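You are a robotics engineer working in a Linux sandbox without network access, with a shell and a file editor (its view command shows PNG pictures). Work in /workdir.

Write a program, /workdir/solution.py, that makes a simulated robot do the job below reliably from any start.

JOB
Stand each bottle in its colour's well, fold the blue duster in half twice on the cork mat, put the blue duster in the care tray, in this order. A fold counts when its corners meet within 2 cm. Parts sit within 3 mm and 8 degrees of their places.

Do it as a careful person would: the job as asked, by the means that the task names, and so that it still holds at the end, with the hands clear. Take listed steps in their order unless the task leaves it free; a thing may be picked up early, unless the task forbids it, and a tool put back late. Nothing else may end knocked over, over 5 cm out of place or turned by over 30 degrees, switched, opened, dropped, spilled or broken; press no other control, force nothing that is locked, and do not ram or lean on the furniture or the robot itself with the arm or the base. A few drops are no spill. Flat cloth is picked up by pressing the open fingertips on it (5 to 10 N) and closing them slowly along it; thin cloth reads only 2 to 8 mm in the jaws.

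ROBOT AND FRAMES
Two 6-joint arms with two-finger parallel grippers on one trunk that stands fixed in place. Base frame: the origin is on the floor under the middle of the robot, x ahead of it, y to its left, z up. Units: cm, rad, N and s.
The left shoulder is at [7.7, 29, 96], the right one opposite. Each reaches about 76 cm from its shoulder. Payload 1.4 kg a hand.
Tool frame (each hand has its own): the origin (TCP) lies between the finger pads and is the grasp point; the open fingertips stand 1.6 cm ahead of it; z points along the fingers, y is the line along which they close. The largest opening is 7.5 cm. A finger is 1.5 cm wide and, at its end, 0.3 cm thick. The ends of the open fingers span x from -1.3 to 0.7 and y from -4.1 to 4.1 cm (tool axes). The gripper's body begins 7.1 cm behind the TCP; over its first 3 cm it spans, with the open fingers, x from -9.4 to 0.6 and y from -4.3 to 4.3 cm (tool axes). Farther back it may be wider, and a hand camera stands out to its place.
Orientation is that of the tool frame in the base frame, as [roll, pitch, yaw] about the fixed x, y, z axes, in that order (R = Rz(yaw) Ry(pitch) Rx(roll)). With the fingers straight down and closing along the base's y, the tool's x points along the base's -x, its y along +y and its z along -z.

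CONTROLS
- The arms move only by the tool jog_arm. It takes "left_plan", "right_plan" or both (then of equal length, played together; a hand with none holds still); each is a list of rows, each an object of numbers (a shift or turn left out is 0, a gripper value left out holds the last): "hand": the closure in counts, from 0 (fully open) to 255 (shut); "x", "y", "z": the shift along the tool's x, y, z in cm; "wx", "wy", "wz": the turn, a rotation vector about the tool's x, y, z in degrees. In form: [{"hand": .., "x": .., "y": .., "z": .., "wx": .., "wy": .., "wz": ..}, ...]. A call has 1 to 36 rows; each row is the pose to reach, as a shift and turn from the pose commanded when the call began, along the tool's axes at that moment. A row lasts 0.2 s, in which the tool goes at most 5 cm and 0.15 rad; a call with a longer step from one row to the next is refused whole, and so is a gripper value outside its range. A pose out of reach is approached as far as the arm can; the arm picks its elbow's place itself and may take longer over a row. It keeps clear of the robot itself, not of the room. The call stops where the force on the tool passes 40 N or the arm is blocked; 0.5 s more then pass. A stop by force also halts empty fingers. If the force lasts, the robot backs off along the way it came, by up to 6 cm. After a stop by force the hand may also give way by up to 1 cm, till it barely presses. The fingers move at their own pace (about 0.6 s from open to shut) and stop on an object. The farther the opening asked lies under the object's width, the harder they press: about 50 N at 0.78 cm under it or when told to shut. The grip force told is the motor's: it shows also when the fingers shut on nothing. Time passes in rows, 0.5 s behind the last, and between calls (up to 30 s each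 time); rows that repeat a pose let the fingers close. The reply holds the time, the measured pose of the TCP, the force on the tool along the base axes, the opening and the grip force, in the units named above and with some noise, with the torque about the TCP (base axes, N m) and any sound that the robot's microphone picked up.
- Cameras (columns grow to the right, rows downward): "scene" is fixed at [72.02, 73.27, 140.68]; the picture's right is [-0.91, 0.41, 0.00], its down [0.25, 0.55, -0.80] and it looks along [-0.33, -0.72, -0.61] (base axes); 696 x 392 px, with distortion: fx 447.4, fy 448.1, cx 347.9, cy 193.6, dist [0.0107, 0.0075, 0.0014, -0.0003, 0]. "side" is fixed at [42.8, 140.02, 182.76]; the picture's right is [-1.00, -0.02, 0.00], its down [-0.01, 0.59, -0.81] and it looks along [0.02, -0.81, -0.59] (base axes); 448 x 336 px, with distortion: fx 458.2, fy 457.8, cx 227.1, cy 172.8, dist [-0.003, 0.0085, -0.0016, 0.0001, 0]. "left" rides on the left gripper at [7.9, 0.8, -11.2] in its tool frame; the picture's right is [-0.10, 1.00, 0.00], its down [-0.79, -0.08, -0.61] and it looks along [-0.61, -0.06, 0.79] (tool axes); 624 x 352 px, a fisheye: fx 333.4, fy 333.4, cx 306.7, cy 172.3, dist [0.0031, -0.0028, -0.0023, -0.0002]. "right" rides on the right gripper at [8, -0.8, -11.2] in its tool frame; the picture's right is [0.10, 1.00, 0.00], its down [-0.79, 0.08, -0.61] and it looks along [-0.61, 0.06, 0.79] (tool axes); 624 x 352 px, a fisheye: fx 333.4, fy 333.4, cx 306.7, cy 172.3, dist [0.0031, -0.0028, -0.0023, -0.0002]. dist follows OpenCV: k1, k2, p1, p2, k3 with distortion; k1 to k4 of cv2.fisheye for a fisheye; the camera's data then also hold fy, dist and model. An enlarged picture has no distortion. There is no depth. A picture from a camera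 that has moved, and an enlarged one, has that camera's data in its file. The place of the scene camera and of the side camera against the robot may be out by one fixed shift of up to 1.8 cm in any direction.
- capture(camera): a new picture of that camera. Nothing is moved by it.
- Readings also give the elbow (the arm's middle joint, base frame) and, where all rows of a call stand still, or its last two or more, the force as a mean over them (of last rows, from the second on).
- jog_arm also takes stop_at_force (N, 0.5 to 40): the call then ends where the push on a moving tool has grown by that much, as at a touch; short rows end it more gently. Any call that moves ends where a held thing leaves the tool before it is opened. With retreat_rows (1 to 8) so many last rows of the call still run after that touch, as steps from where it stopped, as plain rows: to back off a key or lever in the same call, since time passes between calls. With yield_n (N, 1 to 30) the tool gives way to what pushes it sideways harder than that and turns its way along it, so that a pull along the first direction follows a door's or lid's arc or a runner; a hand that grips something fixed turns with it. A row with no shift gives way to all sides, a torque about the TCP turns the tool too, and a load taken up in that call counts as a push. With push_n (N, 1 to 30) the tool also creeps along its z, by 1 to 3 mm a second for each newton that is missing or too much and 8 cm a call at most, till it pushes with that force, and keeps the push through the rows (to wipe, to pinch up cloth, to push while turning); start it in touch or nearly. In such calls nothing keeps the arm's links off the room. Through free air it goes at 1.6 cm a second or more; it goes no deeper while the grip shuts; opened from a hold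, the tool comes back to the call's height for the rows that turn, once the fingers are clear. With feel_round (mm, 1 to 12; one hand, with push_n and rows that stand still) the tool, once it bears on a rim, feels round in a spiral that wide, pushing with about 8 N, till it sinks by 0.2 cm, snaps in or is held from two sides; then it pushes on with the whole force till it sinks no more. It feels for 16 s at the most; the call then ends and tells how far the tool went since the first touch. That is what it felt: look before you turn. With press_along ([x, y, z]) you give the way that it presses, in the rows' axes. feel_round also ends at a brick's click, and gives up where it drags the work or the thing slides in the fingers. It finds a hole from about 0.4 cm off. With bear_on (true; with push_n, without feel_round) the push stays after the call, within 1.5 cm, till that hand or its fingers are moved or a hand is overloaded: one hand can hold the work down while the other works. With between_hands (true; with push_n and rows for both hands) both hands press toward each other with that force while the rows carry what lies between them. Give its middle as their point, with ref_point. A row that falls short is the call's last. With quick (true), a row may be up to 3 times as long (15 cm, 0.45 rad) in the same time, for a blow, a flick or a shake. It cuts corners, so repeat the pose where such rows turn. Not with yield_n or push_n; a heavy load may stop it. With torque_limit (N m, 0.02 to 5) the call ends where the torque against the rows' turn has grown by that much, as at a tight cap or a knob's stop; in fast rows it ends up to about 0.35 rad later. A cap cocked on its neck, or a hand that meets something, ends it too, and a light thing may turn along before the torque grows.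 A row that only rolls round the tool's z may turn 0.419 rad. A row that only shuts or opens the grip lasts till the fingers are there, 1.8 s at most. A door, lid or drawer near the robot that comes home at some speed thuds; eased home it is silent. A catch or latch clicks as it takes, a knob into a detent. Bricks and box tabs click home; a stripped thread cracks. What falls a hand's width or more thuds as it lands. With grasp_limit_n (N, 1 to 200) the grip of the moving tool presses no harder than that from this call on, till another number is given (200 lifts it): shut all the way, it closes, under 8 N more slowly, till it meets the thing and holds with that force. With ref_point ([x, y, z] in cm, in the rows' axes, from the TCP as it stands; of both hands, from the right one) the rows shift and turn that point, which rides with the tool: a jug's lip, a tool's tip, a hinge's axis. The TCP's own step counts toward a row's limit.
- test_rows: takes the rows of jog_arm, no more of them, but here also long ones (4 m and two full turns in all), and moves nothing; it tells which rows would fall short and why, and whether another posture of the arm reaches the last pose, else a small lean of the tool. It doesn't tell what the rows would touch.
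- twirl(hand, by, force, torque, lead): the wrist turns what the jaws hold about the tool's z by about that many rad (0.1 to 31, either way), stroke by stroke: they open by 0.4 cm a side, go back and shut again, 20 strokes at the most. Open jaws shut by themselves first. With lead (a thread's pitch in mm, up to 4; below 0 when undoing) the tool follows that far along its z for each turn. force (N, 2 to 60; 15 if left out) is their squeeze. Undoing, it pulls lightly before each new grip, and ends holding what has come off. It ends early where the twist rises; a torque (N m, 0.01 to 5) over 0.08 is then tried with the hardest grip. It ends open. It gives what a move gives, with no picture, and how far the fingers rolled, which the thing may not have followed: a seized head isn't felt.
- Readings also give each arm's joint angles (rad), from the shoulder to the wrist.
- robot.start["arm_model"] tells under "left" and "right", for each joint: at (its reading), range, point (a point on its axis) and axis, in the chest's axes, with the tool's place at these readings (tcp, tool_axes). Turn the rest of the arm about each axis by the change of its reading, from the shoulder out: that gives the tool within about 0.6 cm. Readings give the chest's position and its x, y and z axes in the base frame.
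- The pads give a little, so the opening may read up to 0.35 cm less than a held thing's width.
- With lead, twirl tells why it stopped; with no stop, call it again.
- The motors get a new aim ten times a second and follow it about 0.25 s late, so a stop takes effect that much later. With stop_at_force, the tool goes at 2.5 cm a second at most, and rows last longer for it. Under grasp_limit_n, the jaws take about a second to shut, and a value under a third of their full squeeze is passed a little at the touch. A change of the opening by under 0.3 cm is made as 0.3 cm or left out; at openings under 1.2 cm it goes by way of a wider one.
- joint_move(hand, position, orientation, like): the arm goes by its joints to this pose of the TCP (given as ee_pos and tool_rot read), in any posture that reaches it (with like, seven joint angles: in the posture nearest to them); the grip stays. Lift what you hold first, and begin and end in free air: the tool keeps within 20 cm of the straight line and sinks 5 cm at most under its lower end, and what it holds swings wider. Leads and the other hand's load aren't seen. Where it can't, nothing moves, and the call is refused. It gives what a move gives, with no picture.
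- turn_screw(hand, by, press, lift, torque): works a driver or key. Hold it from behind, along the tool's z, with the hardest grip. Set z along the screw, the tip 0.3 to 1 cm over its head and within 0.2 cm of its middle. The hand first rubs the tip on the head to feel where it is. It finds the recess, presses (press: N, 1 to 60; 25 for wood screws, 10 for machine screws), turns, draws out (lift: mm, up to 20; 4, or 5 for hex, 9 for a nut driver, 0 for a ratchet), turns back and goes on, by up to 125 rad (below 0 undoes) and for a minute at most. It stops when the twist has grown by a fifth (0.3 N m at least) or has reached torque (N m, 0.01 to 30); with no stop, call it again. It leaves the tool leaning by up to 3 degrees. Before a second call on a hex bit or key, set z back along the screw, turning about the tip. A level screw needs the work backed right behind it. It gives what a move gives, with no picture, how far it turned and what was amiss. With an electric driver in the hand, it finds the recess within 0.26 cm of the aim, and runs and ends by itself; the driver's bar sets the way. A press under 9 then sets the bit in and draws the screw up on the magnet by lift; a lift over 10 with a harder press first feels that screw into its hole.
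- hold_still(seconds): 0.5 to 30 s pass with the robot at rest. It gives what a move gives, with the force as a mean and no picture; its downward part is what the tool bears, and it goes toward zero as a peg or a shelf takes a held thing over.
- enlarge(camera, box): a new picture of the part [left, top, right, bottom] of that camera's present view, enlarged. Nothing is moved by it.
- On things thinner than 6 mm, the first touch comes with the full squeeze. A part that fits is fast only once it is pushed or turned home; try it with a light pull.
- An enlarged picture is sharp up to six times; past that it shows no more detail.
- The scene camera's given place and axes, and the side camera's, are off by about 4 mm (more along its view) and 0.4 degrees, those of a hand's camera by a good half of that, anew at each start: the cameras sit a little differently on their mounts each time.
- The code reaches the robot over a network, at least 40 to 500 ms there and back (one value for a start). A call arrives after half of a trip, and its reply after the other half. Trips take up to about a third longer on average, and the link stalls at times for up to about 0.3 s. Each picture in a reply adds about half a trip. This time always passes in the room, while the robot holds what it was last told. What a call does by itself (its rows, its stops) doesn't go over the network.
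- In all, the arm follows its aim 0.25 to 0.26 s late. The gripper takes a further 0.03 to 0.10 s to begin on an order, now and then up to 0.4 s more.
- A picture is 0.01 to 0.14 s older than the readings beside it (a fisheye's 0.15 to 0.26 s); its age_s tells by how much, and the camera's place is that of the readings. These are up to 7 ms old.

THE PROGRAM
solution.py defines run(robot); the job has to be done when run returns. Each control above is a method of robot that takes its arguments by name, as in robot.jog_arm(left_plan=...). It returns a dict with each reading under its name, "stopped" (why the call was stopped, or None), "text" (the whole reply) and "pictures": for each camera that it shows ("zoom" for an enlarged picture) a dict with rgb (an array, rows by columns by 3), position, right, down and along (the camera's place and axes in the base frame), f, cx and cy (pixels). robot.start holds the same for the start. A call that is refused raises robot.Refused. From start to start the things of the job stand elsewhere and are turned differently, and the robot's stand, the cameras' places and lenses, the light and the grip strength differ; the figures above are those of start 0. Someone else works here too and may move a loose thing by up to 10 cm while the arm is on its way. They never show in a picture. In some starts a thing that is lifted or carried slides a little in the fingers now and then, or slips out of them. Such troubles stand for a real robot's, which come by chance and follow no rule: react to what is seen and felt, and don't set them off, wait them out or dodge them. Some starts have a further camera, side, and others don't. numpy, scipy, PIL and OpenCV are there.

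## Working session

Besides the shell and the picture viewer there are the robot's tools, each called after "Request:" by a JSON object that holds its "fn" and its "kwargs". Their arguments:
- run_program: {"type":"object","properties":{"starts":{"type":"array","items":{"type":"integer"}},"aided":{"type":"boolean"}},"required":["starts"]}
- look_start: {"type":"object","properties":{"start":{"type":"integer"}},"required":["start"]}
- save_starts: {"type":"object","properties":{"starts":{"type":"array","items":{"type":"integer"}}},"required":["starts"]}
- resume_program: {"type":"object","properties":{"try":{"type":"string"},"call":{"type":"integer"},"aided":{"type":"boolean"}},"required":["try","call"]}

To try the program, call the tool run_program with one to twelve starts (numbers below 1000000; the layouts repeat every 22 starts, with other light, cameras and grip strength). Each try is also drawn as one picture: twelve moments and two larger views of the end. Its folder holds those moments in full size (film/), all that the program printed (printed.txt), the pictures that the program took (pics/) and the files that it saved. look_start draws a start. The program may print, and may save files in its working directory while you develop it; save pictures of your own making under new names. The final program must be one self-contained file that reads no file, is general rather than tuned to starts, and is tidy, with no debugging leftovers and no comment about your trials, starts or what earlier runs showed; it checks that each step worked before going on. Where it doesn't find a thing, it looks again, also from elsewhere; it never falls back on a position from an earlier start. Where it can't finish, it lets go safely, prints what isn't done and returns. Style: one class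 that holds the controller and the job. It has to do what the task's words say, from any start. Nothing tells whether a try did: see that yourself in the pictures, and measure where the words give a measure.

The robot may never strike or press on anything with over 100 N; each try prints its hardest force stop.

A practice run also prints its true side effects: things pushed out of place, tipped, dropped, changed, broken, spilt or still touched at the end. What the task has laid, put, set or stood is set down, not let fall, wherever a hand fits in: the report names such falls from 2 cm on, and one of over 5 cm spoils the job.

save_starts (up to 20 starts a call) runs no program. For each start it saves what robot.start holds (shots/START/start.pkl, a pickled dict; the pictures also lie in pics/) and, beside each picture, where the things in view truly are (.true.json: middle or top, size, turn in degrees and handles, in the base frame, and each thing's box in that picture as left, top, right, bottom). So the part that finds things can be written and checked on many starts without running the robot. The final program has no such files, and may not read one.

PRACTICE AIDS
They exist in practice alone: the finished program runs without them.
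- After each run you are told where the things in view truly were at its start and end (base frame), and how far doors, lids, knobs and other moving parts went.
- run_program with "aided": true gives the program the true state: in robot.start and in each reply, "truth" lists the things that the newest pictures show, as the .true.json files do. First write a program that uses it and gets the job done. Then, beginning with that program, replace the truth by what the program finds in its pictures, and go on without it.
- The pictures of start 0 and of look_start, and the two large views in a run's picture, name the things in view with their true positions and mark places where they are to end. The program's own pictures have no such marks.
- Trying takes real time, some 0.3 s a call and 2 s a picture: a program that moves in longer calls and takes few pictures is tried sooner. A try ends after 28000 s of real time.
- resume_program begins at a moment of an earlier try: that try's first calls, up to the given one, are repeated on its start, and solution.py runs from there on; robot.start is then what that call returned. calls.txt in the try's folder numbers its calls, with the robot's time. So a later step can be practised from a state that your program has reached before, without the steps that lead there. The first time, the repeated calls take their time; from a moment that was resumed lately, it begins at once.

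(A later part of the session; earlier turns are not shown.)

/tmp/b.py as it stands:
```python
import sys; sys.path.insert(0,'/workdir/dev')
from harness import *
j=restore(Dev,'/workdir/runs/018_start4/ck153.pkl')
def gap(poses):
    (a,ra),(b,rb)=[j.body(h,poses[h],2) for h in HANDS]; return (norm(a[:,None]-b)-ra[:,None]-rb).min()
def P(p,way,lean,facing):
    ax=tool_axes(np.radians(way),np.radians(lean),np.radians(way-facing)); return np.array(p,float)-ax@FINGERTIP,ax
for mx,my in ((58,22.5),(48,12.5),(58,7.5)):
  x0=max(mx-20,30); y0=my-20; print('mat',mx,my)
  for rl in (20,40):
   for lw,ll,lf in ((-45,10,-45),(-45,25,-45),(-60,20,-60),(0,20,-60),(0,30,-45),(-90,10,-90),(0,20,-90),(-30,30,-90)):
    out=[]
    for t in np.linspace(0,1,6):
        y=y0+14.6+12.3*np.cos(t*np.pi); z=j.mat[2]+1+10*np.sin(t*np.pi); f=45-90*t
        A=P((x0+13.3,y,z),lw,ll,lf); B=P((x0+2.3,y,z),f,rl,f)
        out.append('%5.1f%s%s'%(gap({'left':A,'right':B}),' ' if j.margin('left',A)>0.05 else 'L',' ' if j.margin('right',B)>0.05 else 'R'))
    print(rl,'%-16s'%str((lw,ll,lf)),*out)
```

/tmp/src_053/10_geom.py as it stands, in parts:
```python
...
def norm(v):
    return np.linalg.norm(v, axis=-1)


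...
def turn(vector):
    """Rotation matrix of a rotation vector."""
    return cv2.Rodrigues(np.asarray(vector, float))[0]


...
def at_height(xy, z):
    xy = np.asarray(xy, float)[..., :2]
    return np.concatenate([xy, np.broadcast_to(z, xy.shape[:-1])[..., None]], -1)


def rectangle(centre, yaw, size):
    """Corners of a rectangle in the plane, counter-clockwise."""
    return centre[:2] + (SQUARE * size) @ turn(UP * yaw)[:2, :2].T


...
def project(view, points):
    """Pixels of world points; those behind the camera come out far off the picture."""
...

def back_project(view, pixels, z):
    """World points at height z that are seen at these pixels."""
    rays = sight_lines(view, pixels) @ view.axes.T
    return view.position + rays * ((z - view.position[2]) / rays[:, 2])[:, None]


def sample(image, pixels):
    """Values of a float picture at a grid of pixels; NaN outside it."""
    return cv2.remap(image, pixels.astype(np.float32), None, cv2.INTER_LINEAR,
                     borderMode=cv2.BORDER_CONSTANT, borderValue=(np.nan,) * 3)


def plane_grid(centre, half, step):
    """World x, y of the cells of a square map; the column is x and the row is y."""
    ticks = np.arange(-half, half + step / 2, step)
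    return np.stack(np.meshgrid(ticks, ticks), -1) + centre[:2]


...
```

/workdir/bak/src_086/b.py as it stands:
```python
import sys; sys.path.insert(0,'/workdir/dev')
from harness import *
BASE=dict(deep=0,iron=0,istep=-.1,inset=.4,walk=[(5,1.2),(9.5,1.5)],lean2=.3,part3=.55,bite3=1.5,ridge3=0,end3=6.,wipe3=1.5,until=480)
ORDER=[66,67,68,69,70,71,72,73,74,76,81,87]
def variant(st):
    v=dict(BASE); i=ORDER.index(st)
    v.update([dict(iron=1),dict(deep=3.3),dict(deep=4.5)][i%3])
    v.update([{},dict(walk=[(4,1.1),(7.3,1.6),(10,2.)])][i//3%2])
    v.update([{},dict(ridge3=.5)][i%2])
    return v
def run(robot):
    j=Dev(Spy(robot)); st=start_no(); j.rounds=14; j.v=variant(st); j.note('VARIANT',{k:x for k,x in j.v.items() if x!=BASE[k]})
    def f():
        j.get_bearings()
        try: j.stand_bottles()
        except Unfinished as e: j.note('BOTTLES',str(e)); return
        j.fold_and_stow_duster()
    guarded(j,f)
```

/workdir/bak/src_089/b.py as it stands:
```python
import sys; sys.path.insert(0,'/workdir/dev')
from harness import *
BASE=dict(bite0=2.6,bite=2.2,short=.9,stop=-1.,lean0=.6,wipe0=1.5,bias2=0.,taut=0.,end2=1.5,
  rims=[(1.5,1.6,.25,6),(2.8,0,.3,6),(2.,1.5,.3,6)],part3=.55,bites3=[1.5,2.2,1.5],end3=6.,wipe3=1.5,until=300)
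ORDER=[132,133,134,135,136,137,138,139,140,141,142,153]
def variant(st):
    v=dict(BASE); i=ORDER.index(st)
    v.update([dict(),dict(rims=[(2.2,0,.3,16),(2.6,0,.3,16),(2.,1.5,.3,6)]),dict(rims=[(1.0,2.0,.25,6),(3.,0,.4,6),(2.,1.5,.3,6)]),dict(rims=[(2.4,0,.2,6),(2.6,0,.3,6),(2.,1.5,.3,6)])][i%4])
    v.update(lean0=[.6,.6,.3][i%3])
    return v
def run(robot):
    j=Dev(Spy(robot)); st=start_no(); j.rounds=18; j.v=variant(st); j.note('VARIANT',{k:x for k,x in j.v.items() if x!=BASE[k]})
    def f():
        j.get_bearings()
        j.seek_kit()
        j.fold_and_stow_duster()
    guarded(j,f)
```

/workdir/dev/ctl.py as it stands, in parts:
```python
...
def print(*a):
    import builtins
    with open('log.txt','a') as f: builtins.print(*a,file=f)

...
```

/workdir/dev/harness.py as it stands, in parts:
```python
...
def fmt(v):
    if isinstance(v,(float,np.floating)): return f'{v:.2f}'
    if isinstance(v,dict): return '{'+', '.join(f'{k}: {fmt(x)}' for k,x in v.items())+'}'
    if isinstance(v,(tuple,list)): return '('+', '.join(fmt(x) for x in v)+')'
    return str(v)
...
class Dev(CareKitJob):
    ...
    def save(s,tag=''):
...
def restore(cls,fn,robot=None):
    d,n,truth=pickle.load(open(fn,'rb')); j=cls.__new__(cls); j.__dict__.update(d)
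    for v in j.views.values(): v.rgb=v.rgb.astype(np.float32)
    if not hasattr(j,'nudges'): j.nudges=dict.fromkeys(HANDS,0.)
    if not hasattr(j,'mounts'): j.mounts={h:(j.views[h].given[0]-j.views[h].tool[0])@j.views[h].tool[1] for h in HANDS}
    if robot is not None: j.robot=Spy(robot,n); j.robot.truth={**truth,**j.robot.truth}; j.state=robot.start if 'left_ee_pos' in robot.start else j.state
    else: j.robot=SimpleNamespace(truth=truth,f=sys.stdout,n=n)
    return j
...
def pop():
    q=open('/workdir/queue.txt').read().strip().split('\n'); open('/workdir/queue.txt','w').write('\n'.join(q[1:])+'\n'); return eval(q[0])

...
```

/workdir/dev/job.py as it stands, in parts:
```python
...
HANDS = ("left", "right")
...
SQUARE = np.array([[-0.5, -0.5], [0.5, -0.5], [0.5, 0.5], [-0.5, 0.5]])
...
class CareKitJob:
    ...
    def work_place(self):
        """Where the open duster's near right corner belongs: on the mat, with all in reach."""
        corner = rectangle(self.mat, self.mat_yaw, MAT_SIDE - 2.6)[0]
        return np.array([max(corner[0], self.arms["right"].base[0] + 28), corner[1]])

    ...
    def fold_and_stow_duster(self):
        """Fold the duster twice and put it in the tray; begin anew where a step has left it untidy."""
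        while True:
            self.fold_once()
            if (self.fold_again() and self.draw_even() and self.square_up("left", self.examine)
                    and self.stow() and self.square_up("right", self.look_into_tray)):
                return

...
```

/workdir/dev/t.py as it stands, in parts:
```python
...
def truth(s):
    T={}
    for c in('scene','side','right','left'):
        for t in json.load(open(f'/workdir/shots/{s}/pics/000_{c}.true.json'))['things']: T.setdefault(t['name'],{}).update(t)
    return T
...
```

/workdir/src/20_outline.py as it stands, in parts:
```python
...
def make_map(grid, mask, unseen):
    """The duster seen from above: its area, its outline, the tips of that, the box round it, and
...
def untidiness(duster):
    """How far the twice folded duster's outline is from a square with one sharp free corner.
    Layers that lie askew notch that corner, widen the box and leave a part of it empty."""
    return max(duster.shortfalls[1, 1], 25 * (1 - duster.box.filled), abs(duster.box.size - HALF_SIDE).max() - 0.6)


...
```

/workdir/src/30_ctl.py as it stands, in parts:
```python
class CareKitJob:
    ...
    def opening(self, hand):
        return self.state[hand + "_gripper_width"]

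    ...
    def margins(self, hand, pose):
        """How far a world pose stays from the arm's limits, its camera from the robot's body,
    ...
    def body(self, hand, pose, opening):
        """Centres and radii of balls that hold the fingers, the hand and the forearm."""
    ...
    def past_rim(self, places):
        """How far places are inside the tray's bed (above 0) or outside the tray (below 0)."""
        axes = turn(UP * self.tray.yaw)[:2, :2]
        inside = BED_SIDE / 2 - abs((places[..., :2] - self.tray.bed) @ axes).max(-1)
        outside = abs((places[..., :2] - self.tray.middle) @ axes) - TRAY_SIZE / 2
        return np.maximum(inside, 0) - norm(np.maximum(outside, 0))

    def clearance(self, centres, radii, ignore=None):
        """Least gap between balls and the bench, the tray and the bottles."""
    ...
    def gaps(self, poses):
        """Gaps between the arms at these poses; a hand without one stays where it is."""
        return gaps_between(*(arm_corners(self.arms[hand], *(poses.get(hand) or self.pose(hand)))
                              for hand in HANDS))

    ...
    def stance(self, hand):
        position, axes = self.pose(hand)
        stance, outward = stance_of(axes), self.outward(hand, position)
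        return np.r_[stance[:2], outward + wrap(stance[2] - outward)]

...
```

```bash
cd /workdir; cat dev/harness.py; echo ------; cat dev/b.py; echo ------; cat dev/mock.py
```

```text
import sys,pickle,time,traceback,os; sys.path.insert(0,'/workdir/dev')
from job import *
np.set_printoptions(precision=2,suppress=True,linewidth=200)
def fmt(v):
    if isinstance(v,(float,np.floating)): return f'{v:.2f}'
    if isinstance(v,dict): return '{'+', '.join(f'{k}: {fmt(x)}' for k,x in v.items())+'}'
    if isinstance(v,(tuple,list)): return '('+', '.join(fmt(x) for x in v)+')'
    return str(v)
class Spy:
    def __init__(s,robot,n=0):
        s.r=robot; s.start=robot.start; s.Refused=robot.Refused; s.n=n; s.truth={}; s.f=open('log.txt','w'); s.t=0; s.see(robot.start); s.calls=[('start',{},{k:v for k,v in robot.start.items() if k!='pictures'})]
    def see(s,rep):
        for t in rep.get('truth') or []: s.truth[t['name']]=dict(s.truth.get(t['name'],{}),**t,n=s.n)
    def __getattr__(s,name):
        def call(**k):
            s.n+=1
            rep=getattr(s.r,name)(**k); s.see(rep); s.t=rep.get('t',s.t)
            s.calls.append((name,k,{a:b for a,b in rep.items() if a!='pictures'}))
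            if name in('capture','enlarge'): s.f.write(f"  #{s.n} {name} {k['camera']}\n")
            else:
                hs=[h for h in HANDS if h+'_plan' in k or k.get('hand')==h] or HANDS
                o={a:b for a,b in k.items() if not a.endswith('_plan') and a!='press_along'}
                s.f.write(f"  #{s.n} t{rep.get('t')} {name} n={len(k.get(hs[0]+'_plan',[]))} {o or ''} "+' | '.join(f"{h[0]} {rep[h+'_ee_pos']} F{rep[h+'_contact_force']} w{rep[h+'_gripper_width']}" for h in hs)+(f" STOP {rep['stopped']}" if rep.get('stopped') else '')+''.join(' SHORT '+l[:5]+l[l.find('(row'):][:110] for l in rep['text'].split('\n') if 'out of reach' in l)+''.join(' LEANT '+l[:150] for l in rep['text'].split('\n') if 'leant' in l)+''.join(' SND '+l for l in rep['text'].split('\n') if 'sound' in l.lower() or 'hear' in l.lower())+'\n')
            s.f.flush(); return rep
        return call
class Dev(CareKitJob):
    def note(s,*v):
        s.robot.f.write(' '.join(fmt(x) for x in v)+'\n'); s.robot.f.flush()
    def T(s,name,key='centre'):
        return np.array(s.robot.truth[name][key],float)+s.off
    def get_bearings(s):
        super().get_bearings()
        s.off=s.mat-np.array(s.robot.truth['cork mat']['top']) if 'cork mat' in s.robot.truth else np.zeros(3)
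    def corners(s,say=True):
        t=s.robot.truth['blue duster']; k=np.array(t['own_corners'])+s.off
        if say: s.note('TRUE corners',(k-s.mat).round(1).tolist(),'open',t.get('lies_open'),'top',t.get('top_z'),'sides',norm(k-np.roll(k,-1,0)).round(1),'n',t['n'])
        return k
    def look_at_duster(s,*a,**k):
        m=super().look_at_duster(*a,**k)
        if m is not None and 'blue duster' in s.robot.truth:
            s.note('MAP',s.robot.n,'area',m.area,'hidden',m.hidden); s.dump_map(m,s.corners())
        elif m is not None: s.note('MAP',s.robot.n,'area',m.area,'hidden',m.hidden); s.dump_map(m,None)
        return m
    def dump_map(s,m,k):
        tops=[np.nan_to_num(sample(v.rgb,project(v,at_height(plane_grid(m.grid[170,170],34,.1),s.mat[2]+.1)))).clip(0,255).astype(np.uint8) for v in m.views]
        s.last_map=f'map{s.robot.n:03d}.pkl'
        pickle.dump(dict(mask=np.packbits(m.mask),unseen=np.packbits(m.mask),shape=m.mask.shape,mat=np.r_[m.grid[170,170],s.mat[2]],corners=k,cams=[(v.name,v.position) for v in m.views],tops=[cv2.imencode('.jpg',t,[1,95])[1] for t in tops],truth=s.robot.truth.get('blue duster')),open(f'map{s.robot.n:03d}.pkl','wb'))
    def planned(s,m,spots):
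        d=pickle.load(open(s.last_map,'rb')); d['spots']={**d.get('spots',{}),**{h:dict(vars(p),place=p.anchor-p.inward*p.width/2) for h,p in spots.items()}}; pickle.dump(d,open(s.last_map,'wb'))
    def grips(s,tag,hands):
        if 'blue duster' not in s.robot.truth: return
        k=s.corners(False)
        s.note(tag,*[f"{h} w{s.opening(h)} corner{norm(k-s.tip(h)).argmin()} d{norm(k-s.tip(h)).min():.1f}" for h in hands])
    def pinch(s,spots,*a,**k):
        ok=super().pinch(spots,*a,**k); s.note('PINCH',ok,*[f'{h} w{s.opening(h)}' for h in spots]); return ok
    def snap(s,name='scene',hands=HANDS,drop=36):
        p=np.array([s.tip(h) for h in hands]); s.look_closer(name,np.r_[p+[0,5,5],p+[0,-5,5],p+[0,5,-drop],p+[0,-5,-drop]])
    def hang(s,*a):
        r=super().hang(*a); s.grips('HUNG span %.1f'%r,a[0]); return r
    def stage(s,name,cam='scene',at=None,size=MAT_SIDE):
        at=s.tray.bed if name in('in3','done3') else at
        s.look_closer(cam,at_height(rectangle(s.mat if at is None else at,0,size),s.mat[2]))
        s.note('STAGE',name,s.robot.n,*[(s.tip(h)-s.mat).round(1) for h in HANDS])
        if 'blue duster' in s.robot.truth: s.spread4(name)
    def peek(s,h,p):
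        s.views[h].tool=s.reading(h); s.look_closer(h,at_height(rectangle(p-2,0,11),s.mat[2])); s.note('STAGE peek',s.robot.n)
    def short(s,box,shares,short,tag):
        if 'blue duster' not in s.robot.truth: return
        k=s.corners(False); c=box.at(*shares); j=norm(k[:,:2]-c).argmin(); o=k[(j+2)%4]; sg=np.array(shares)*2-1
        d=(c-k[j,:2])@np.array([box.ahead,box.left]).T*sg
        s.note('CURL','NF'[shares[0]]+'RL'[shares[1]],f'c{j}',tag,'seen',short,'true',d.round(1),'z',k[j,2]-s.mat[2],'diag',norm((k[j]-o)[:2]))
    def spread4(s,tag):
        k=s.corners(False); iu=np.triu_indices(4,1); d=norm(k[:,None,:2]-k[None,:,:2]); d3=norm(k[:,None]-k[None])
        s.note('EXP',tag,(k-s.mat).round(1).tolist(),'d',np.sort(d[iu]).round(1),'3D',np.sort(d3[iu]).round(1)[[1,5]])
    def save(s,tag=''):
        d={k:v for k,v in s.__dict__.items() if k!='robot' and not callable(v)}
        d=pickle.loads(pickle.dumps(d))
        for v in list(d['views'].values()): v.rgb=v.rgb.astype(np.float16)
        for l in d['edges_seen'].values():
            for v,e in l:
                if not any(v is w for w in d['views'].values()): v.rgb=None
        d['state']={k:v for k,v in d['state'].items() if k!='pictures'}
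        pickle.dump((d,s.robot.n,s.robot.truth),open(f'ck{s.robot.n}{tag}.pkl','wb')); s.note('CHECKPOINT',s.robot.n,tag)
def restore(cls,fn,robot=None):
    d,n,truth=pickle.load(open(fn,'rb')); j=cls.__new__(cls); j.__dict__.update(d)
    for v in j.views.values(): v.rgb=v.rgb.astype(np.float32)
    if not hasattr(j,'nudges'): j.nudges=dict.fromkeys(HANDS,0.)
    if not hasattr(j,'mounts'): j.mounts={h:(j.views[h].given[0]-j.views[h].tool[0])@j.views[h].tool[1] for h in HANDS}
    if robot is not None: j.robot=Spy(robot,n); j.robot.truth={**truth,**j.robot.truth}; j.state=robot.start if 'left_ee_pos' in robot.start else j.state
    else: j.robot=SimpleNamespace(truth=truth,f=sys.stdout,n=n)
    return j
def guarded(job,f):
    t=time.time()
    try: f(); job.note('END ok',job.robot.t,time.time()-t)
    except Exception: job.note(traceback.format_exc()); print(traceback.format_exc()[-70:])
    pickle.dump(job.robot.calls,open('calls.pkl','wb'))

def resume(cls,robot,table):
    st=int(os.getcwd().split('start')[-1].split('_')[0]); return restore(cls,'/workdir/runs/'+table[st],robot)

def start_no(): return int(os.getcwd().split('start')[-1].split('_')[0])

def pop():
    q=open('/workdir/queue.txt').read().strip().split('\n'); open('/workdir/queue.txt','w').write('\n'.join(q[1:])+'\n'); return eval(q[0])

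def close(j,h,tag,size=5):
    p=j.tip(h); ax=j.pose(h)[1]; j.views[h].tool=j.reading(h)
    pic=j.robot.enlarge(camera=h,box=[200,90,420,214]) if h=='left' else j.robot.enlarge(camera=h,box=[196,90,416,214])
    k=j.corners(False); d=k-p; near=np.argsort(norm(d)); near=[i for i in near if norm(d[i])<7]
    u=unit(ax[:2,1]); j.note('STAGE',tag,'w',j.opening(h),'tip',(p-j.mat).round(1),*[f'c{i} y{d[i,:2]@u:.1f} x{d[i,:2]@across(u):.1f} z{k[i,2]-j.mat[2]:.1f}' for i in sorted(near)])
------
import sys; sys.path.insert(0,'/workdir/dev')
from harness import *
BASE=dict(bite0=2.6,bite=2.2,lean0=.6,wipe0=1.5,nudge=.3,out1=5.,lean1=.7,lay1=[(21,16),(19,13),(11,11),(6,7),(2.5,4),(0,2.5)],
  width2=6.,walk=(6.5,1.1),lift1=2.5,lift2=1.,end2=(9,21),lean2=.9,even=[(10,3),(6,4),(0,2.4)],mat=[],tray=[],
  bite3=2.4,high3=6.,path3=[(0,14,7),(0,6,6.5),(-1.5,0,5),(-4,-4,3.6),(-6.2,-6.2,2.6)],lean3=.5,wipe3=1.2,until=760)
ORDER=[232,233,234,235,236,237,238,239,240,241,246,250]
def variant(st):
    v=dict(BASE); i=ORDER.index(st)
    v.update([dict(mat=['drag',(0,2.4),'tuck'],tray=[(0,2.4)]),dict(mat=[(0,2.4),'drag',(0,3.2)],tray=[(0,3.2)]),dict(mat=['drag',(1.5,2.6),(0,2.6)],tray=[(1.5,2.6),(0,2.6)])][i%3])
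    return v
def run(robot):
    j=Dev(Spy(robot)); st=start_no(); j.rounds=40; j.v=variant(st); j.note('VARIANT',{k:x for k,x in j.v.items() if x!=BASE.get(k)})
    def f():
        j.get_bearings()
        j.stand_bottles()
        j.note('BOTTLES done',j.state['t'])
        j.fold_and_stow_duster()
    guarded(j,f)
------
"""Dry run of the duster steps on an ideal robot, with synthetic maps."""
from harness import *
import glob
class Fake:
    def __init__(s,st): s.st=dict(st); s.f=open('/tmp/mock.log','w'); s.n=0; s.truth={}; s.t=0; s.calls=[]
    def jog_arm(s,**k):
        s.n+=1; rows=0
        for h in HANDS:
            if h+'_plan' in k:
                P=k[h+'_plan']; rows=len(P); r=P[-1]; R=Rotation.from_euler('xyz',s.st[h+'_tool_rot']).as_matrix()
                d=np.array([r['x'],r['y'],r['z']])
                if 'stop_at_force' in k: d=d*0.11
                s.st[h+'_ee_pos']=(np.array(s.st[h+'_ee_pos'])+R@d).tolist()
                s.st[h+'_tool_rot']=Rotation.from_matrix(R@turn(np.radians([r['wx'],r['wy'],r['wz']]))).as_euler('xyz').tolist()
                if 'hand' in r: s.st[h+'_gripper_width']=max(.3,7.5*(1-r['hand']/255))
        s.t+=.2*rows+.7; s.st=dict(s.st,stopped=None,text=''); return s.st
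    def hold_still(s,seconds): s.t+=seconds; return s.st
class M(Dev):
    def look(s,n): return s.views[n]
    def look_closer(s,n,p): return s.views[n]
    def shift_seen(s,*a): return np.zeros(2)
    def rim_seen(s,*a): return 4.
    def save(s): pass
    def peek(s,*a): pass
    def short(s,*a): pass
    def planned(s,*a): pass
    def find_tray(s,*a): return True
    def stage(s,n,*a,**k): n.startswith(('surv','tray','pinched1','pinched3','iron','laid0','ridge','walk')) or print('  ',n,round(s.robot.t),*[(s.tip(h)-s.mat).round(1) for h in HANDS],*[np.degrees(s.stance(h)).round() for h in HANDS])
    def move(s,paths,*a,**k):
        w=min(s.margin(h,p) for h in paths for p in paths[h]); n=len(next(iter(paths.values())))
        g=min(s.gaps({h:paths[h][i] for h in paths}).min() for i in range(n))
        c=min(s.clearance(*[a[2:5].tolist()+a[7:].tolist() and np.r_[a[2:5],a[7:]] for a in s.body(h,p,s.opening(h))]) for h in paths for p in paths[h])
        if c<.5: print('     close %.1f'%c,[f.name for f in traceback.extract_stack()[-5:-1]])
        if w<0.04 or g<2: print('     tight: margin %.2f gap %.1f'%(w,g),[f.name for f in traceback.extract_stack()[-5:-1]])
        return super().move(paths,*a,**k)
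    def note(s,*v):
        if v[0] in('stances','EXP stroke tip') and (len(v)==3 or v[2]>.3): print('      ',*[fmt(x) for x in v])
    def look_at_duster(s,hands,fixed):
        g=plane_grid(s.duster_place,34,.2); w=s.work_place(); P=s.script.pop(0)
        if len(P)==3: P=rectangle(s.duster_place,0,np.array(P[:2]))-w
        if len(P)==2: c,size=P; P=np.array(c)+(SQUARE+.5)*size
        mask=cv2.fillPoly(np.zeros(g.shape[:2],np.uint8),[((np.array(P)+w-g[0,0])/.2).round().astype(np.int32)],1)>0
        return make_map(g,mask,mask&False,[])
def dry(v,ck='018_start4',mat=None):
    j=restore(M,sorted(glob.glob(f'/workdir/runs/{ck}/ck*'),key=lambda f:int(f.split('ck')[-1][:-4]))[0]); j.robot=Fake(j.state); j.v=v; j.rounds=14; j.nudges=dict.fromkeys(HANDS,0.)
    if mat is not None:
        d=np.array(mat)-j.mat[:2]; j.mat[:2]+=d; j.tray.bed+=d; j.tray.middle+=d; j.duster_place=j.mat[:2].copy()
        for b in j.bottles.values(): b[:2]+=d
    tb=j.tray.bed-j.work_place()
    j.holds_corner=False; j.strip_nudge=0; j.script=[((0,0),(29.4,29.4)),(14.4,25.4,0),(14.4,29.4,0),(14.7,14.7,0),(14.7,14.7,0),(14.7,14.7,0),(14.7,14.7,0),*[(tb-7.8,(14.7,14.7))]*4,(14.7,14.7,0)]
    t=time.time()
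    try: j.fold_and_stow_duster()
    except IndexError: pass
    print('sim',round(j.robot.t),'cpu %.1f'%(time.time()-t))
if __name__=='__main__':
    from b import BASE
    for m in eval(sys.argv[1]): print('MAT',m); dry(dict(BASE,until=1e9,**eval(sys.argv[2])),'053_start11',m)
```

```bash
cd /workdir; tail -c 200 src/20_outline.py | cat -A | tail -3; for f in src/*; do tail -n 2 $f | cat -A | cut -c1-60; echo; done
cat > dev/lint.py <<'E'
import ast,sys,builtins,symtable,re
fn=sys.argv[1]; src=open(fn).read(); tree=ast.parse(src)
st=symtable.symtable(src,fn,'exec'); glob={s.get_name() for s in st.get_symbols() if s.is_assigned() or s.is_imported() or s.is_namespace()}
def walk(t):
    for s in t.get_symbols():
        if s.is_global() and s.is_referenced() and s.get_name() not in glob and not hasattr(builtins,s.get_name()): print('undefined',s.get_name(),t.get_name())
        if t.get_type()=='function' and s.is_local() and not s.is_referenced() and not s.get_name().startswith(('_','.')) and s.get_name()!='self':
            if not any(s.get_name() in [x.get_name() for x in c.get_symbols()] for c in t.get_children()): print('unused local',s.get_name(),t.get_name())
    for c in t.get_children(): walk(c)
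walk(st)
for g in glob:
    if len(re.findall(r'\b'+g+r'\b',src))<2: print('unused global',g)
cls=[n for n in tree.body if isinstance(n,ast.ClassDef) and n.name=='CareKitJob'][0]
meth={n.name:n for n in cls.body if isinstance(n,ast.FunctionDef)}
stores={n.attr for n in ast.walk(cls) if isinstance(n,ast.Attribute) and isinstance(n.ctx,ast.Store) and isinstance(n.value,ast.Name) and n.value.id=='self'}
loads={n.attr for n in ast.walk(tree) if isinstance(n,ast.Attribute) and isinstance(n.ctx,ast.Load) and isinstance(n.value,ast.Name) and n.value.id=='self'}
print('unknown attrs',loads-stores-set(meth)); print('unused',(stores|set(meth))-loads)
funcs={n.name:n for n in tree.body if isinstance(n,ast.FunctionDef)}
for n in ast.walk(tree):
    if isinstance(n,ast.Call):
        f=None;off=0
        if isinstance(n.func,ast.Attribute) and isinstance(n.func.value,ast.Name) and n.func.value.id=='self' and n.func.attr in meth:
            f=meth[n.func.attr]; off=0 if f.decorator_list else 1
        elif isinstance(n.func,ast.Name) and n.func.id in funcs: f=funcs[n.func.id]
        if f and not any(isinstance(a,ast.Starred) for a in n.args):
            names=[a.arg for a in f.args.args][off:]; req=len(names)-len(f.args.defaults)
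            given=set(names[:len(n.args)])|{k.arg for k in n.keywords}
            if (len(n.args)>len(names) and not f.args.vararg) or not set(names[:req])<=given or (not f.args.kwarg and not {k.arg for k in n.keywords}<=set(names)): print('bad call',n.lineno,f.name)
print('long',[i+1 for i,l in enumerate(src.split('\n')) if len(l)>120])
E
python3 dev/lint.py dev/job.py; cd dev; python3 -c "import job"
```

```text
    costs = cost(duster.outline[duster.tips]) + 4 * np.maximum(duster.angles[duster.tips] - 1.8, 0)$
    return [tip for tip_cost, tip in sorted(zip(costs, duster.tips)) if tip_cost < costs.min() + 6]$
$
$

$
$

    costs = cost(duster.outline[duster.tips]) + 4 * np.maxim
    return [tip for tip_cost, tip in sorted(zip(costs, duste

                self.look(hand)$
$

                self.missed_holds.append((colour, plans[colo
        raise Unfinished("a bottle could not be stood in its

            self.release({hand: 2 * AHEAD * (hand in holders
$

def run(robot):$
    CareKitJob(robot).carry_out()$

unused local view ring_rim
unused local axis ring_rim
unused local base misfit
unused local spin misfit
unused local chest __init__
unused local reach fit_mat
unused local error misfit
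unused local opening move
unused local begin move
unused local origin move
unused local within settle
unused local opening set_fingers
unused local roll reachable
unused local start stances_for
unused local tip stances_for
unused local tips misfit
unused local changes lead
unused local k lead
unused local every travel
unused local heading park
unused local colour search_well
unused local template search_well
unused local held find_kit
unused local spin bottle_path
unused local position sight_well
unused local axes sight_well
unused local girth sight_well
unused local axis seat_bottle
unused local left plan_raising
unused local merit raise_bottle
unused local around look_at_duster
unused local place survey_duster
unused local view halves_seen
unused local starts halves_seen
unused local height hover
unused local stances hover
unused local row press
unused local height ease_up
unused local swing ease_up
unused local spin ease_up
unused local axes ease_up
unused local way sweep
unused local path sweep
unused local start sweep
unused local first hang
unused local spin hang
unused local side hang
unused local spin spread
unused local facings lay_down
unused local tilt lay_down
unused local span lay_strip
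unused local crease lay_strip
unused local middle lay_strip_again
unused local stance nip
unused global run
unused global back_project
unknown attrs set()
unused {'carry_out', '__init__'}
bad call 1784 park
bad call 1060 park
long []
```

```bash
cd /workdir; python3 - <<'E'
import re
p='src/10_geom.py'; s=open(p).read()
i=s.index('def back_project'); j=s.index('def sample(')
s=s[:i]+s[j:]; open(p,'w').write(s)
p='src/20_outline.py'; s=open(p).read(); open(p,'w').write(s.rstrip('\n')+'\n\n\n')
E
sh dev/build.sh
python3 - <<'E'
s=open('/workdir/dev/harness.py').read()
i=s.index('class Dev('); j=s.index('    def save(s,tag')
new='''class Dev(CareKitJob):
    def note(s,*v):
        s.robot.f.write(' '.join(fmt(x) for x in v)+'\\n'); s.robot.f.flush()
    def aided(s): return 'own_corners' in s.robot.truth.get('blue duster',{})
    def get_bearings(s):
        super().get_bearings()
        s.off=s.mat-np.array(s.robot.truth['cork mat']['top']) if 'cork mat' in s.robot.truth else np.zeros(3)
    def corners(s): return np.array(s.robot.truth['blue duster']['own_corners'])+s.off
    def duster_votes(s,view,grid):
        if getattr(s,'keep',None) is not None: s.keep.append(view)
        return super().duster_votes(view,grid)
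    def look_at_duster(s,*a,**k):
        s.keep=[]; m=super().look_at_duster(*a,**k); views,s.keep=s.keep,None
        if m is None: s.note('MAP none'); return m
        s.note('MAP',s.robot.n,'t',s.state['t'],'area',m.area,'hidden',m.hidden,'size',m.box.size,'filled %.3f'%m.box.filled,'short',np.array(list(m.shortfalls.values())),'untidy',untidiness(m))
        k=s.corners() if s.aided() else None
        if k is not None: s.spread4('tray' if s.past_rim(m.middle)>0 else 'mat',m)
        tops=[np.nan_to_num(sample(v.rgb,project(v,at_height(plane_grid(m.grid[170,170],34,.1),s.mat[2]+.1)))).clip(0,255).astype(np.uint8) for v in views]
        pickle.dump(dict(mask=np.packbits(m.mask),shape=m.mask.shape,mat=np.r_[m.grid[170,170],s.mat[2]],corners=k,cams=[(v.name,v.position) for v in views],tops=[cv2.imencode('.jpg',t,[1,95])[1] for t in tops],truth=s.robot.truth.get('blue duster'),tray=s.tray),open(f'map{s.robot.n:03d}.pkl','wb'))
        return m
    def spread4(s,tag,m):
        k=s.corners(); iu=np.triu_indices(4,1); d3=np.sort(norm(k[:,None]-k[None])[iu])
        s.note('EXP',tag,(k-s.mat).round(1).tolist(),'pairs',d3[1],'all',d3[5],'untidy',untidiness(m),'n',s.robot.truth['blue duster']['n'],s.robot.n)
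def traced(name):
    def f(s,*a,**k):
        r=getattr(CareKitJob,name)(s,*a,**k); s.note('DID',name,[x for x in a if isinstance(x,str)],'->',r if isinstance(r,(bool,np.bool_,float,str,list,np.ndarray,type(None))) else '','t',s.state['t'],'w',s.opening('left'),s.opening('right')); return r
    return f
for name in 'take_bottle seat_bottle raise_bottle stand_bottles pinch shift_seen halves_seen hang spread iron_corners take_out fold_in_half lay_strip_again nip fold_strip draw_even push_corners_together square_up stow let_go_safely'.split():
    setattr(Dev,name,traced(name))
class Unused:
'''
s=s[:i]+new+s[j:]
open('/workdir/dev/harness.py','w').write(s)
E
cat > dev/mock.py <<'E'
"""Dry run of the duster steps on an ideal robot, with synthetic maps."""
from harness import *
import glob
class Fake:
    def __init__(s,st): s.st=dict(st,t=0); s.f=open('/tmp/mock.log','w'); s.n=0; s.truth={}; s.t=0; s.calls=[]
    def jog_arm(s,**k):
        s.n+=1; rows=0
        for h in HANDS:
            if h+'_plan' in k:
                P=k[h+'_plan']; rows=len(P); r=P[-1]; R=Rotation.from_euler('xyz',s.st[h+'_tool_rot']).as_matrix()
                assert rows<=36
                A=np.array([[0]*6]+[[q[c] for c in('x','y','z','wx','wy','wz')] for q in P]); assert norm(np.diff(A[:,:3],axis=0)).max()<5
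                d=np.array([r['x'],r['y'],r['z']])
                if 'stop_at_force' in k: d=d*0.11
                s.st[h+'_ee_pos']=(np.array(s.st[h+'_ee_pos'])+R@d).tolist()
                s.st[h+'_tool_rot']=Rotation.from_matrix(R@turn(np.radians([r['wx'],r['wy'],r['wz']]))).as_euler('xyz').tolist()
                if 'hand' in r: s.st[h+'_gripper_width']=max(.3,7.5*(1-r['hand']/255))
        s.t+=.2*rows+.7; s.st=dict(s.st,stopped=None,text='',t=s.t); return s.st
    def hold_still(s,seconds): s.t+=seconds; return s.st
class M(Dev):
    def look(s,n): return s.views[n]
    def look_closer(s,n,p): return s.views[n]
    def shift_seen(s,*a): return np.zeros(2)
    def rim_seen(s,*a): return 6.5
    def find_tray(s,*a): return True
    def move(s,paths,*a,**k):
        ms=np.array([s.margins(h,p) for h in paths for p in paths[h]]); w=ms.min(); n=len(next(iter(paths.values())))
        g=min(s.gaps({h:paths[h][i] for h in paths}).min() for i in range(n))
        c=min(s.clearance(*[np.r_[a[2:5],a[7:]] for a in s.body(h,p,s.opening(h))]) for h in paths for p in paths[h])
        who=[f.name for f in traceback.extract_stack()[-9:-1] if f.name not in('f','dry','<module>')][-5:]
        if c<.5: print('     close %.1f'%c,who)
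        if w<0.04 or g<2: print('     tight: margin %.2f (%d) gap %.1f'%(w,ms.min(0).argmin(),g),who)
        return super().move(paths,*a,**k)
    def note(s,*v):
        if v[0]=='DID' and v[1] not in('shift_seen','halves_seen','nip'): print('  ',v[1],v[2],v[4],round(v[6]),*[np.degrees(s.stance(h)).round() for h in HANDS])
    def pinch_stances(s,spots,*a):
        r=super().pinch_stances(spots,*a); print('      stances',r and {h:np.degrees(x).round() for h,x in r.items()}); return r
    def look_at_duster(s,hands,fixed):
        g=plane_grid(s.duster_place,34,.2); w=s.work_place(); P=s.script.pop(0)
        if len(P)==3: P=rectangle(s.duster_place,0,np.array(P[:2]))-w
        if len(P)==2: c,size=P; P=np.array(c)+(SQUARE+.5)*size
        mask=cv2.fillPoly(np.zeros(g.shape[:2],np.uint8),[((np.array(P)+w-g[0,0])/.2).round().astype(np.int32)],1)>0
        return make_map(g,mask,mask&False)
def load(ck,mat=None,cls=M):
    j=restore(cls,sorted(glob.glob(f'/workdir/runs/{ck}/ck*'),key=lambda f:int(f.split('ck')[-1][:-4]))[0]); j.robot=Fake(j.state); j.state=j.robot.st; j.nudges=dict.fromkeys(HANDS,0.)
    if mat is not None:
        d=np.array(mat)-j.mat[:2]; j.mat[:2]+=d; j.tray.bed+=d; j.tray.middle+=d; j.duster_place=j.mat[:2].copy()
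        for b in list(j.bottles.values())+list(j.wells.values()): b[:2]+=d
    j.holds_corner=False; j.strip_nudge=0; j.missed_at=np.zeros(2); j.missed_holds=[]
    return j
def dry(ck='018_start4',mat=None):
    j=load(ck,mat)
    tb=j.tray.bed-j.work_place()
    j.script=[((0,0),(29.4,29.4)),(14.4,25.4,0),(14.4,29.4,0),*[(14.7,14.7,0)]*5,*[(tb-[5.8,7.5],(14.7,14.7))]*3]
    t=time.time()
    try: j.fold_and_stow_duster(); print('finished, left',len(j.script))
    except IndexError: print('script ran out')
    print('sim',round(j.robot.t),'cpu %.1f'%(time.time()-t))
if __name__=='__main__':
    for m in eval(sys.argv[1]): print('MAT',m); dry('053_start11',m)
E
cd dev; python3 mock.py "[(58,22.5),(43,22.5),(43,12.5),(58,7.5),(48,7.5)]"
```

```text
MAT (58, 22.5)
      stances {'left': array([  0.,   0., -90.]), 'right': array([ 2., 32., 86.])}
   pinch [] True 21 [  0.  -0. -90.] [ 2. 32. 86.]
   fold_in_half [] True 31 [ 40.  -0. -90.] [40. -0. 90.]
      stances {'left': array([  0.,  -3., -90.]), 'right': array([-0., 12., 90.])}
   pinch [] True 52 [  4.  -3. -90.] [ 4. 12. 91.]
   lay_strip_again [] None 65 [ 37.  -5. -89.] [42.  4. 94.]
      stances {'left': array([0., 0., 0.])}
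   pinch [] True 81 [ 0. -0.  0.] [0. 0. 6.]
   fold_strip [] True 101 [52. -0. 90.] [0. 0. 6.]
      stances {'left': array([  0.,   0., -45.])}
   pinch [] True 119 [  6.   5. -45.] [ 0.  0. -4.]
   draw_even [] True 124 [ 24.  24. -45.] [ 0.  0. -4.]
      stances {'left': array([ 0.,  0., 45.])}
   pinch [] True 140 [ 0. -0. 45.] [0. 0. 6.]
   push_corners_together ['left'] None 143 [ 0. -0. 45.] [0. 0. 6.]
      stances {'left': array([ 0.,  0., 45.])}
   pinch [] True 164 [ 0. -0. 45.] [0. 0. 6.]
   push_corners_together ['left'] None 166 [ 0. -0. 45.] [0. 0. 6.]
   square_up ['left'] True 174 [ 10.  -4. -20.] [0. 0. 6.]
      stances {'right': array([  0.,   0., -45.])}
   pinch [] True 188 [ 10.  -4. -20.] [  6.   5. -45.]
   stow [] True 198 [ 10.  -4. -20.] [ 19.  11. -36.]
      stances {'right': array([26., 26., 45.])}
   pinch [] True 214 [0. 0. 6.] [26. 26. 45.]
   push_corners_together ['right'] None 217 [0. 0. 6.] [26. 26. 45.]
      stances {'right': array([26., 26., 45.])}
   pinch [] True 231 [0. 0. 6.] [26. 26. 45.]
   push_corners_together ['right'] None 234 [0. 0. 6.] [26. 26. 45.]
   square_up ['right'] True 237 [0. 0. 6.] [ 0.  0. 51.]
finished, left 0
sim 237 cpu 4.4
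MAT (43, 22.5)
      stances {'left': array([  0.,   0., -90.]), 'right': array([ 0., 19., 89.])}
   pinch [] True 20 [  0.  -0. -90.] [ 0. 19. 89.]
   fold_in_half [] True 31 [ 40.  -0. -90.] [40. -0. 90.]
      stances {'left': array([  0.,  -5., -90.]), 'right': array([-0., 11., 90.])}
   pinch [] True 51 [  4.  -5. -90.] [ 4. 11. 91.]
   lay_strip_again [] None 65 [ 38.  -6. -88.] [42.  3. 93.]
      stances {'left': array([0., 0., 0.])}
   pinch [] True 81 [ 0. -0.  0.] [0. 0. 6.]
   fold_strip [] True 101 [52. -0. 90.] [0. 0. 6.]
      stances {'left': array([  0.,   0., -45.])}
   pinch [] True 118 [  6.   5. -45.] [ 0.  0. -4.]
   draw_even [] True 124 [ 24.  24. -45.] [ 0.  0. -4.]
      stances {'left': array([ 0.,  0., 45.])}
   pinch [] True 139 [ 0. -0. 45.] [0. 0. 6.]
   push_corners_together ['left'] None 142 [ 0. -0. 45.] [0. 0. 6.]
      stances {'left': array([ 0.,  0., 45.])}
   pinch [] True 163 [ 0. -0. 45.] [0. 0. 6.]
   push_corners_together ['left'] None 166 [ 0. -0. 45.] [0. 0. 6.]
   square_up ['left'] True 174 [  9.  -4. -23.] [0. 0. 6.]
      stances {'right': array([  0.,   0., -45.])}
   pinch [] True 188 [  9.  -4. -23.] [  6.   5. -45.]
   stow [] True 198 [  9.  -4. -23.] [ 18.   9. -38.]
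      stances {'right': array([26., 26., 45.])}
   pinch [] True 213 [0. 0. 6.] [26. 26. 45.]
   push_corners_together ['right'] None 216 [0. 0. 6.] [26. 26. 45.]
      stances {'right': array([26., 26., 45.])}
   pinch [] True 231 [0. 0. 6.] [26. 26. 45.]
   push_corners_together ['right'] None 234 [0. 0. 6.] [26. 26. 45.]
   square_up ['right'] True 236 [0. 0. 6.] [ 0.  0. 51.]
finished, left 0
sim 236 cpu 4.6
MAT (43, 12.5)
      stances {'left': array([  0.,  -0., -90.]), 'right': array([ 0.,  0., 90.])}
   pinch [] True 21 [  0.  -0. -90.] [ 0.  0. 90.]
   fold_in_half [] True 31 [ 40.  -3. -90.] [41.  2. 90.]
      stances {'left': array([  0.,  -8., -90.]), 'right': array([-0., 10., 90.])}
   pinch [] True 52 [  4.  -8. -90.] [ 4. 10. 90.]
   lay_strip_again [] None 65 [ 36.  -8. -89.] [43.  7. 91.]
      stances {'left': array([0., 0., 0.])}
   pinch [] True 81 [ 0. -0.  0.] [0. 0. 6.]
   fold_strip [] True 102 [52. -0. 90.] [0. 0. 6.]
      stances {'left': array([  0.,   0., -45.])}
   pinch [] True 120 [  6.   5. -45.] [ -0.   0. -29.]
   draw_even [] True 125 [ 24.  24. -45.] [ -0.   0. -29.]
      stances {'left': array([ 0.,  0., 45.])}
   pinch [] True 141 [ 0. -0. 45.] [0. 0. 6.]
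   push_corners_together ['left'] None 144 [ 0. -0. 45.] [0. 0. 6.]
      stances {'left': array([ 0.,  0., 45.])}
   pinch [] True 165 [ 0. -0. 45.] [0. 0. 6.]
   push_corners_together ['left'] None 168 [ 0. -0. 45.] [0. 0. 6.]
   square_up ['left'] True 176 [  8.  -6. -36.] [0. 0. 6.]
      stances {'right': array([  0.,   0., -45.])}
   pinch [] True 189 [  8.  -6. -36.] [  6.   5. -45.]
   stow [] True 198 [  8.  -6. -36.] [ 17.   7. -40.]
      stances {'right': array([26., 26., 45.])}
   pinch [] True 214 [0. 0. 6.] [26. 26. 45.]
   push_corners_together ['right'] None 217 [0. 0. 6.] [26. 26. 45.]
      stances {'right': array([26., 26., 45.])}
   pinch [] True 231 [0. 0. 6.] [26. 26. 45.]
   push_corners_together ['right'] None 234 [0. 0. 6.] [26. 26. 45.]
   square_up ['right'] True 237 [0. 0. 6.] [ 0.  0. 51.]
finished, left 0
sim 237 cpu 4.5
MAT (58, 7.5)
      stances {'left': array([ -0.,   0., -90.]), 'right': array([ 0.,  4., 90.])}
   pinch [] True 20 [  0.  -0. -90.] [ 0.  4. 90.]
   fold_in_half [] True 31 [ 40.  -2. -90.] [40.  2. 90.]
      stances {'left': array([  0.,  -8., -90.]), 'right': array([-0., 10., 90.])}
   pinch [] True 51 [  4.  -9. -90.] [ 4. 10. 90.]
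   lay_strip_again [] None 65 [ 38.  -8. -90.] [42.  7. 92.]
      stances {'left': array([0., 0., 0.])}
   pinch [] True 80 [ 0. -0.  0.] [0. 0. 6.]
   fold_strip [] True 101 [52. -0. 90.] [0. 0. 6.]
      stances {'left': array([  4.,  -4., -45.])}
   pinch [] True 120 [  9.   2. -45.] [ -0.   0. -29.]
   draw_even [] True 125 [ 30.  14. -45.] [ -0.   0. -29.]
      stances {'left': array([ 2.,  2., 45.])}
   pinch [] True 140 [ 2.  2. 45.] [0. 0. 6.]
   push_corners_together ['left'] None 143 [ 3.  1. 46.] [0. 0. 6.]
      stances {'left': array([ 2.,  2., 45.])}
   pinch [] True 164 [ 2.  2. 45.] [0. 0. 6.]
   push_corners_together ['left'] None 167 [ 3.  1. 46.] [0. 0. 6.]
   square_up ['left'] True 175 [  8.  -6. -37.] [0. 0. 6.]
      stances {'right': array([  0.,   0., -45.])}
   pinch [] True 188 [  8.  -6. -37.] [  6.   5. -45.]
   stow [] True 198 [  8.  -6. -37.] [ 19.   9. -39.]
      stances {'right': array([26., 26., 45.])}
   pinch [] True 213 [0. 0. 6.] [26. 26. 45.]
   push_corners_together ['right'] None 216 [0. 0. 6.] [26. 26. 45.]
      stances {'right': array([26., 26., 45.])}
   pinch [] True 231 [0. 0. 6.] [26. 26. 45.]
   push_corners_together ['right'] None 234 [0. 0. 6.] [26. 26. 45.]
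   square_up ['right'] True 236 [0. 0. 6.] [ 0.  0. 51.]
finished, left 0
sim 236 cpu 5.4
MAT (48, 7.5)
      stances {'left': array([  0.,  -0., -90.]), 'right': array([ 0.,  0., 90.])}
   pinch [] True 21 [  0.  -0. -90.] [ 0.  0. 90.]
   fold_in_half [] True 31 [ 40.  -3. -90.] [40.  3. 90.]
      stances {'left': array([ -0.,  -8., -90.]), 'right': array([ 0., 10., 90.])}
   pinch [] True 52 [  4.  -9. -90.] [ 4. 10. 90.]
   lay_strip_again [] None 65 [ 38.  -9. -89.] [42.  9. 90.]
      stances {'left': array([0., 0., 0.])}
   pinch [] True 81 [ 0. -0.  0.] [0. 0. 6.]
   fold_strip [] True 102 [52. -1. 87.] [0. 0. 6.]
      stances {'left': array([  0.,   0., -45.])}
   pinch [] True 120 [  6.   5. -45.] [ -0.   0. -29.]
   draw_even [] True 125 [ 32.  21. -29.] [ -0.   0. -29.]
      stances {'left': array([ 0.,  0., 45.])}
   pinch [] True 141 [ 0. -0. 45.] [0. 0. 6.]
   push_corners_together ['left'] None 144 [ 0. -0. 45.] [0. 0. 6.]
      stances {'left': array([ 0.,  0., 45.])}
   pinch [] True 165 [ 0. -0. 45.] [0. 0. 6.]
   push_corners_together ['left'] None 168 [ 0. -0. 45.] [0. 0. 6.]
   square_up ['left'] True 176 [  8.  -7. -40.] [0. 0. 6.]
      stances {'right': array([  0.,   0., -45.])}
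   pinch [] True 189 [  8.  -7. -40.] [  6.   5. -45.]
   stow [] True 198 [  8.  -7. -40.] [ 18.   6. -40.]
      stances {'right': array([26., 26., 45.])}
   pinch [] True 214 [0. 0. 6.] [26. 26. 45.]
   push_corners_together ['right'] None 217 [0. 0. 6.] [26. 26. 45.]
      stances {'right': array([26., 26., 45.])}
   pinch [] True 231 [0. 0. 6.] [26. 26. 45.]
   push_corners_together ['right'] None 234 [0. 0. 6.] [26. 26. 45.]
   square_up ['right'] True 237 [0. 0. 6.] [ 0.  0. 51.]
finished, left 0
sim 237 cpu 4.5
```

```bash
cd /workdir; ls shots | tr '\n' ' '; ls shots/1 shots/1/pics; python3 -c "
import json
d=json.load(open('shots/1/pics/000_scene.true.json'))
print(json.dumps(d)[:2500])"; grep -h "LEANT" runs/09[45]*/log.txt | cut -c1-260 | head; grep -c LEANT runs/09[2-5]*/log.txt | grep -v ":0"
```

```text
0 1 10 11 12 13 14 15 16 17 18 19 2 20 21 22 23 24 25 26 27 28 29 3 30 31 32 33 34 35 36 37 38 39 4 5 6 7 8 9 shots/1:
pics
start.pkl

shots/1/pics:
000_left.json
000_left.png
000_left.true.json
000_right.json
000_right.png
000_right.true.json
000_scene.json
000_scene.png
000_scene.true.json
000_side.json
000_side.png
000_side.true.json
{"time_s": 0.0, "things": [{"name": "polish bottle", "centre": [36.6, -9.1, 79.4], "size": [3.5, 3.5, 10.8], "yaw": -17.0, "tilt": 0, "foot_top_z": [74.0, 84.8], "box": [362, 165, 376, 200]}, {"name": "fret oil bottle", "centre": [50.4, -6.0, 79.4], "size": [3.5, 3.5, 10.8], "yaw": 73.0, "tilt": 0, "foot_top_z": [74.0, 84.8], "box": [308, 171, 323, 209]}, {"name": "cleaner bottle", "centre": [56.0, -9.0, 79.4], "size": [3.5, 3.5, 10.8], "yaw": -85.0, "tilt": 0, "foot_top_z": [74.0, 84.8], "box": [287, 164, 302, 203]}, {"name": "blue duster", "centre": [54.5, 13.8, 76.4], "corners": [[45.5, 10.3, 76.4], [53.2, 2.6, 74.6], [60.8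, 16.5, 76.5], [57.8, 22.9, 75.0]], "top_z": 79.6, "own_corners": [[59.6, 14.2, 74.4], [54.1, 20.9, 74.5], [54.9, 22.1, 79.4], [47.4, 2.8, 74.4]], "lies_open": 0.25, "box": [268, 225, 337, 292]}, {"name": "cork mat", "top": [53.0, 17.5, 74.3], "size": [41.6, 41.6], "yaw": -90.0}, {"name": "care tray", "top": [44.0, -25.0, 74.6], "size": [22.0, 22.0], "yaw": -90.0}, {"name": "care tray", "centre": [47.0, -25.0, 75.5], "size": [23.6, 29.6, 3.0], "yaw": -90.0, "tilt": 0, "foot_top_z": [74.0, 77.0], "box": [274, 128, 383, 189]}]}
  #253 t396.1 jog_arm n=10  r [27.37, -37.25, 97.55] F[6.3, 17.0, -0.6] w7.4 LEANT the right forearm leant on something, up to 29 N
  #254 t399.6 jog_arm n=14  l [43.31, 22.94, 83.03] F[-1.5, -0.5, -1.1] w4.19 LEANT the right forearm leant on something, up to 29 N
  #256 t401.4 hold_still n=0 {'seconds': 0.7} l [43.32, 22.98, 83.0] F[-0.2, 0.1, 0.7] w4.19 | r [27.36, -37.24, 97.56] F[6.0, 15.7, 1.7] w7.4 LEANT the right forearm leant on something, up to 27 N
  #258 t404.2 jog_arm n=5  l [42.07, 22.58, 78.08] F[0.1, 0.3, 0.1] w4.19 LEANT the right forearm leant on something, up to 28 N
  #259 t405.2 jog_arm n=2  l [42.03, 22.26, 76.92] F[-0.3, 0.2, 1.7] w4.19 LEANT the right forearm leant on something, up to 28 N
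  #260 t408.9 jog_arm n=15 {'push_n': 6, 'grasp_limit_n': 200} l [43.5, 22.61, 75.96] F[-3.4, -0.1, 8.3] w0.43 LEANT the right forearm leant on something, up to 28 N
  #261 t409.7 jog_arm n=1  l [43.5, 22.61, 75.97] F[-3.4, -0.4, 6.8] w0.43 LEANT the right forearm leant on something, up to 26 N
  #262 t410.9 jog_arm n=3  l [43.51, 22.63, 78.05] F[-1.0, 1.2, 0.3] w0.24 LEANT the right forearm leant on something, up to 27 N
  #263 t413.4 jog_arm n=9  l [30.73, 21.34, 78.14] F[0.3, -0.1, -0.7] w0.24 LEANT the right forearm leant on something, up to 29 N
  #265 t414.6 jog_arm n=1  l [30.76, 21.35, 78.15] F[0.1, 0.3, -0.7] w3.04 LEANT the right forearm leant on something, up to 28 N
runs/092_start178/log.txt:14
runs/092_start180/log.txt:8
runs/093_start198/log.txt:11
runs/095_start232/log.txt:23
runs/095_start233/log.txt:20
runs/095_start236/log.txt:11
runs/095_start238/log.txt:1
runs/095_start239/log.txt:11
runs/095_start246/log.txt:11
```

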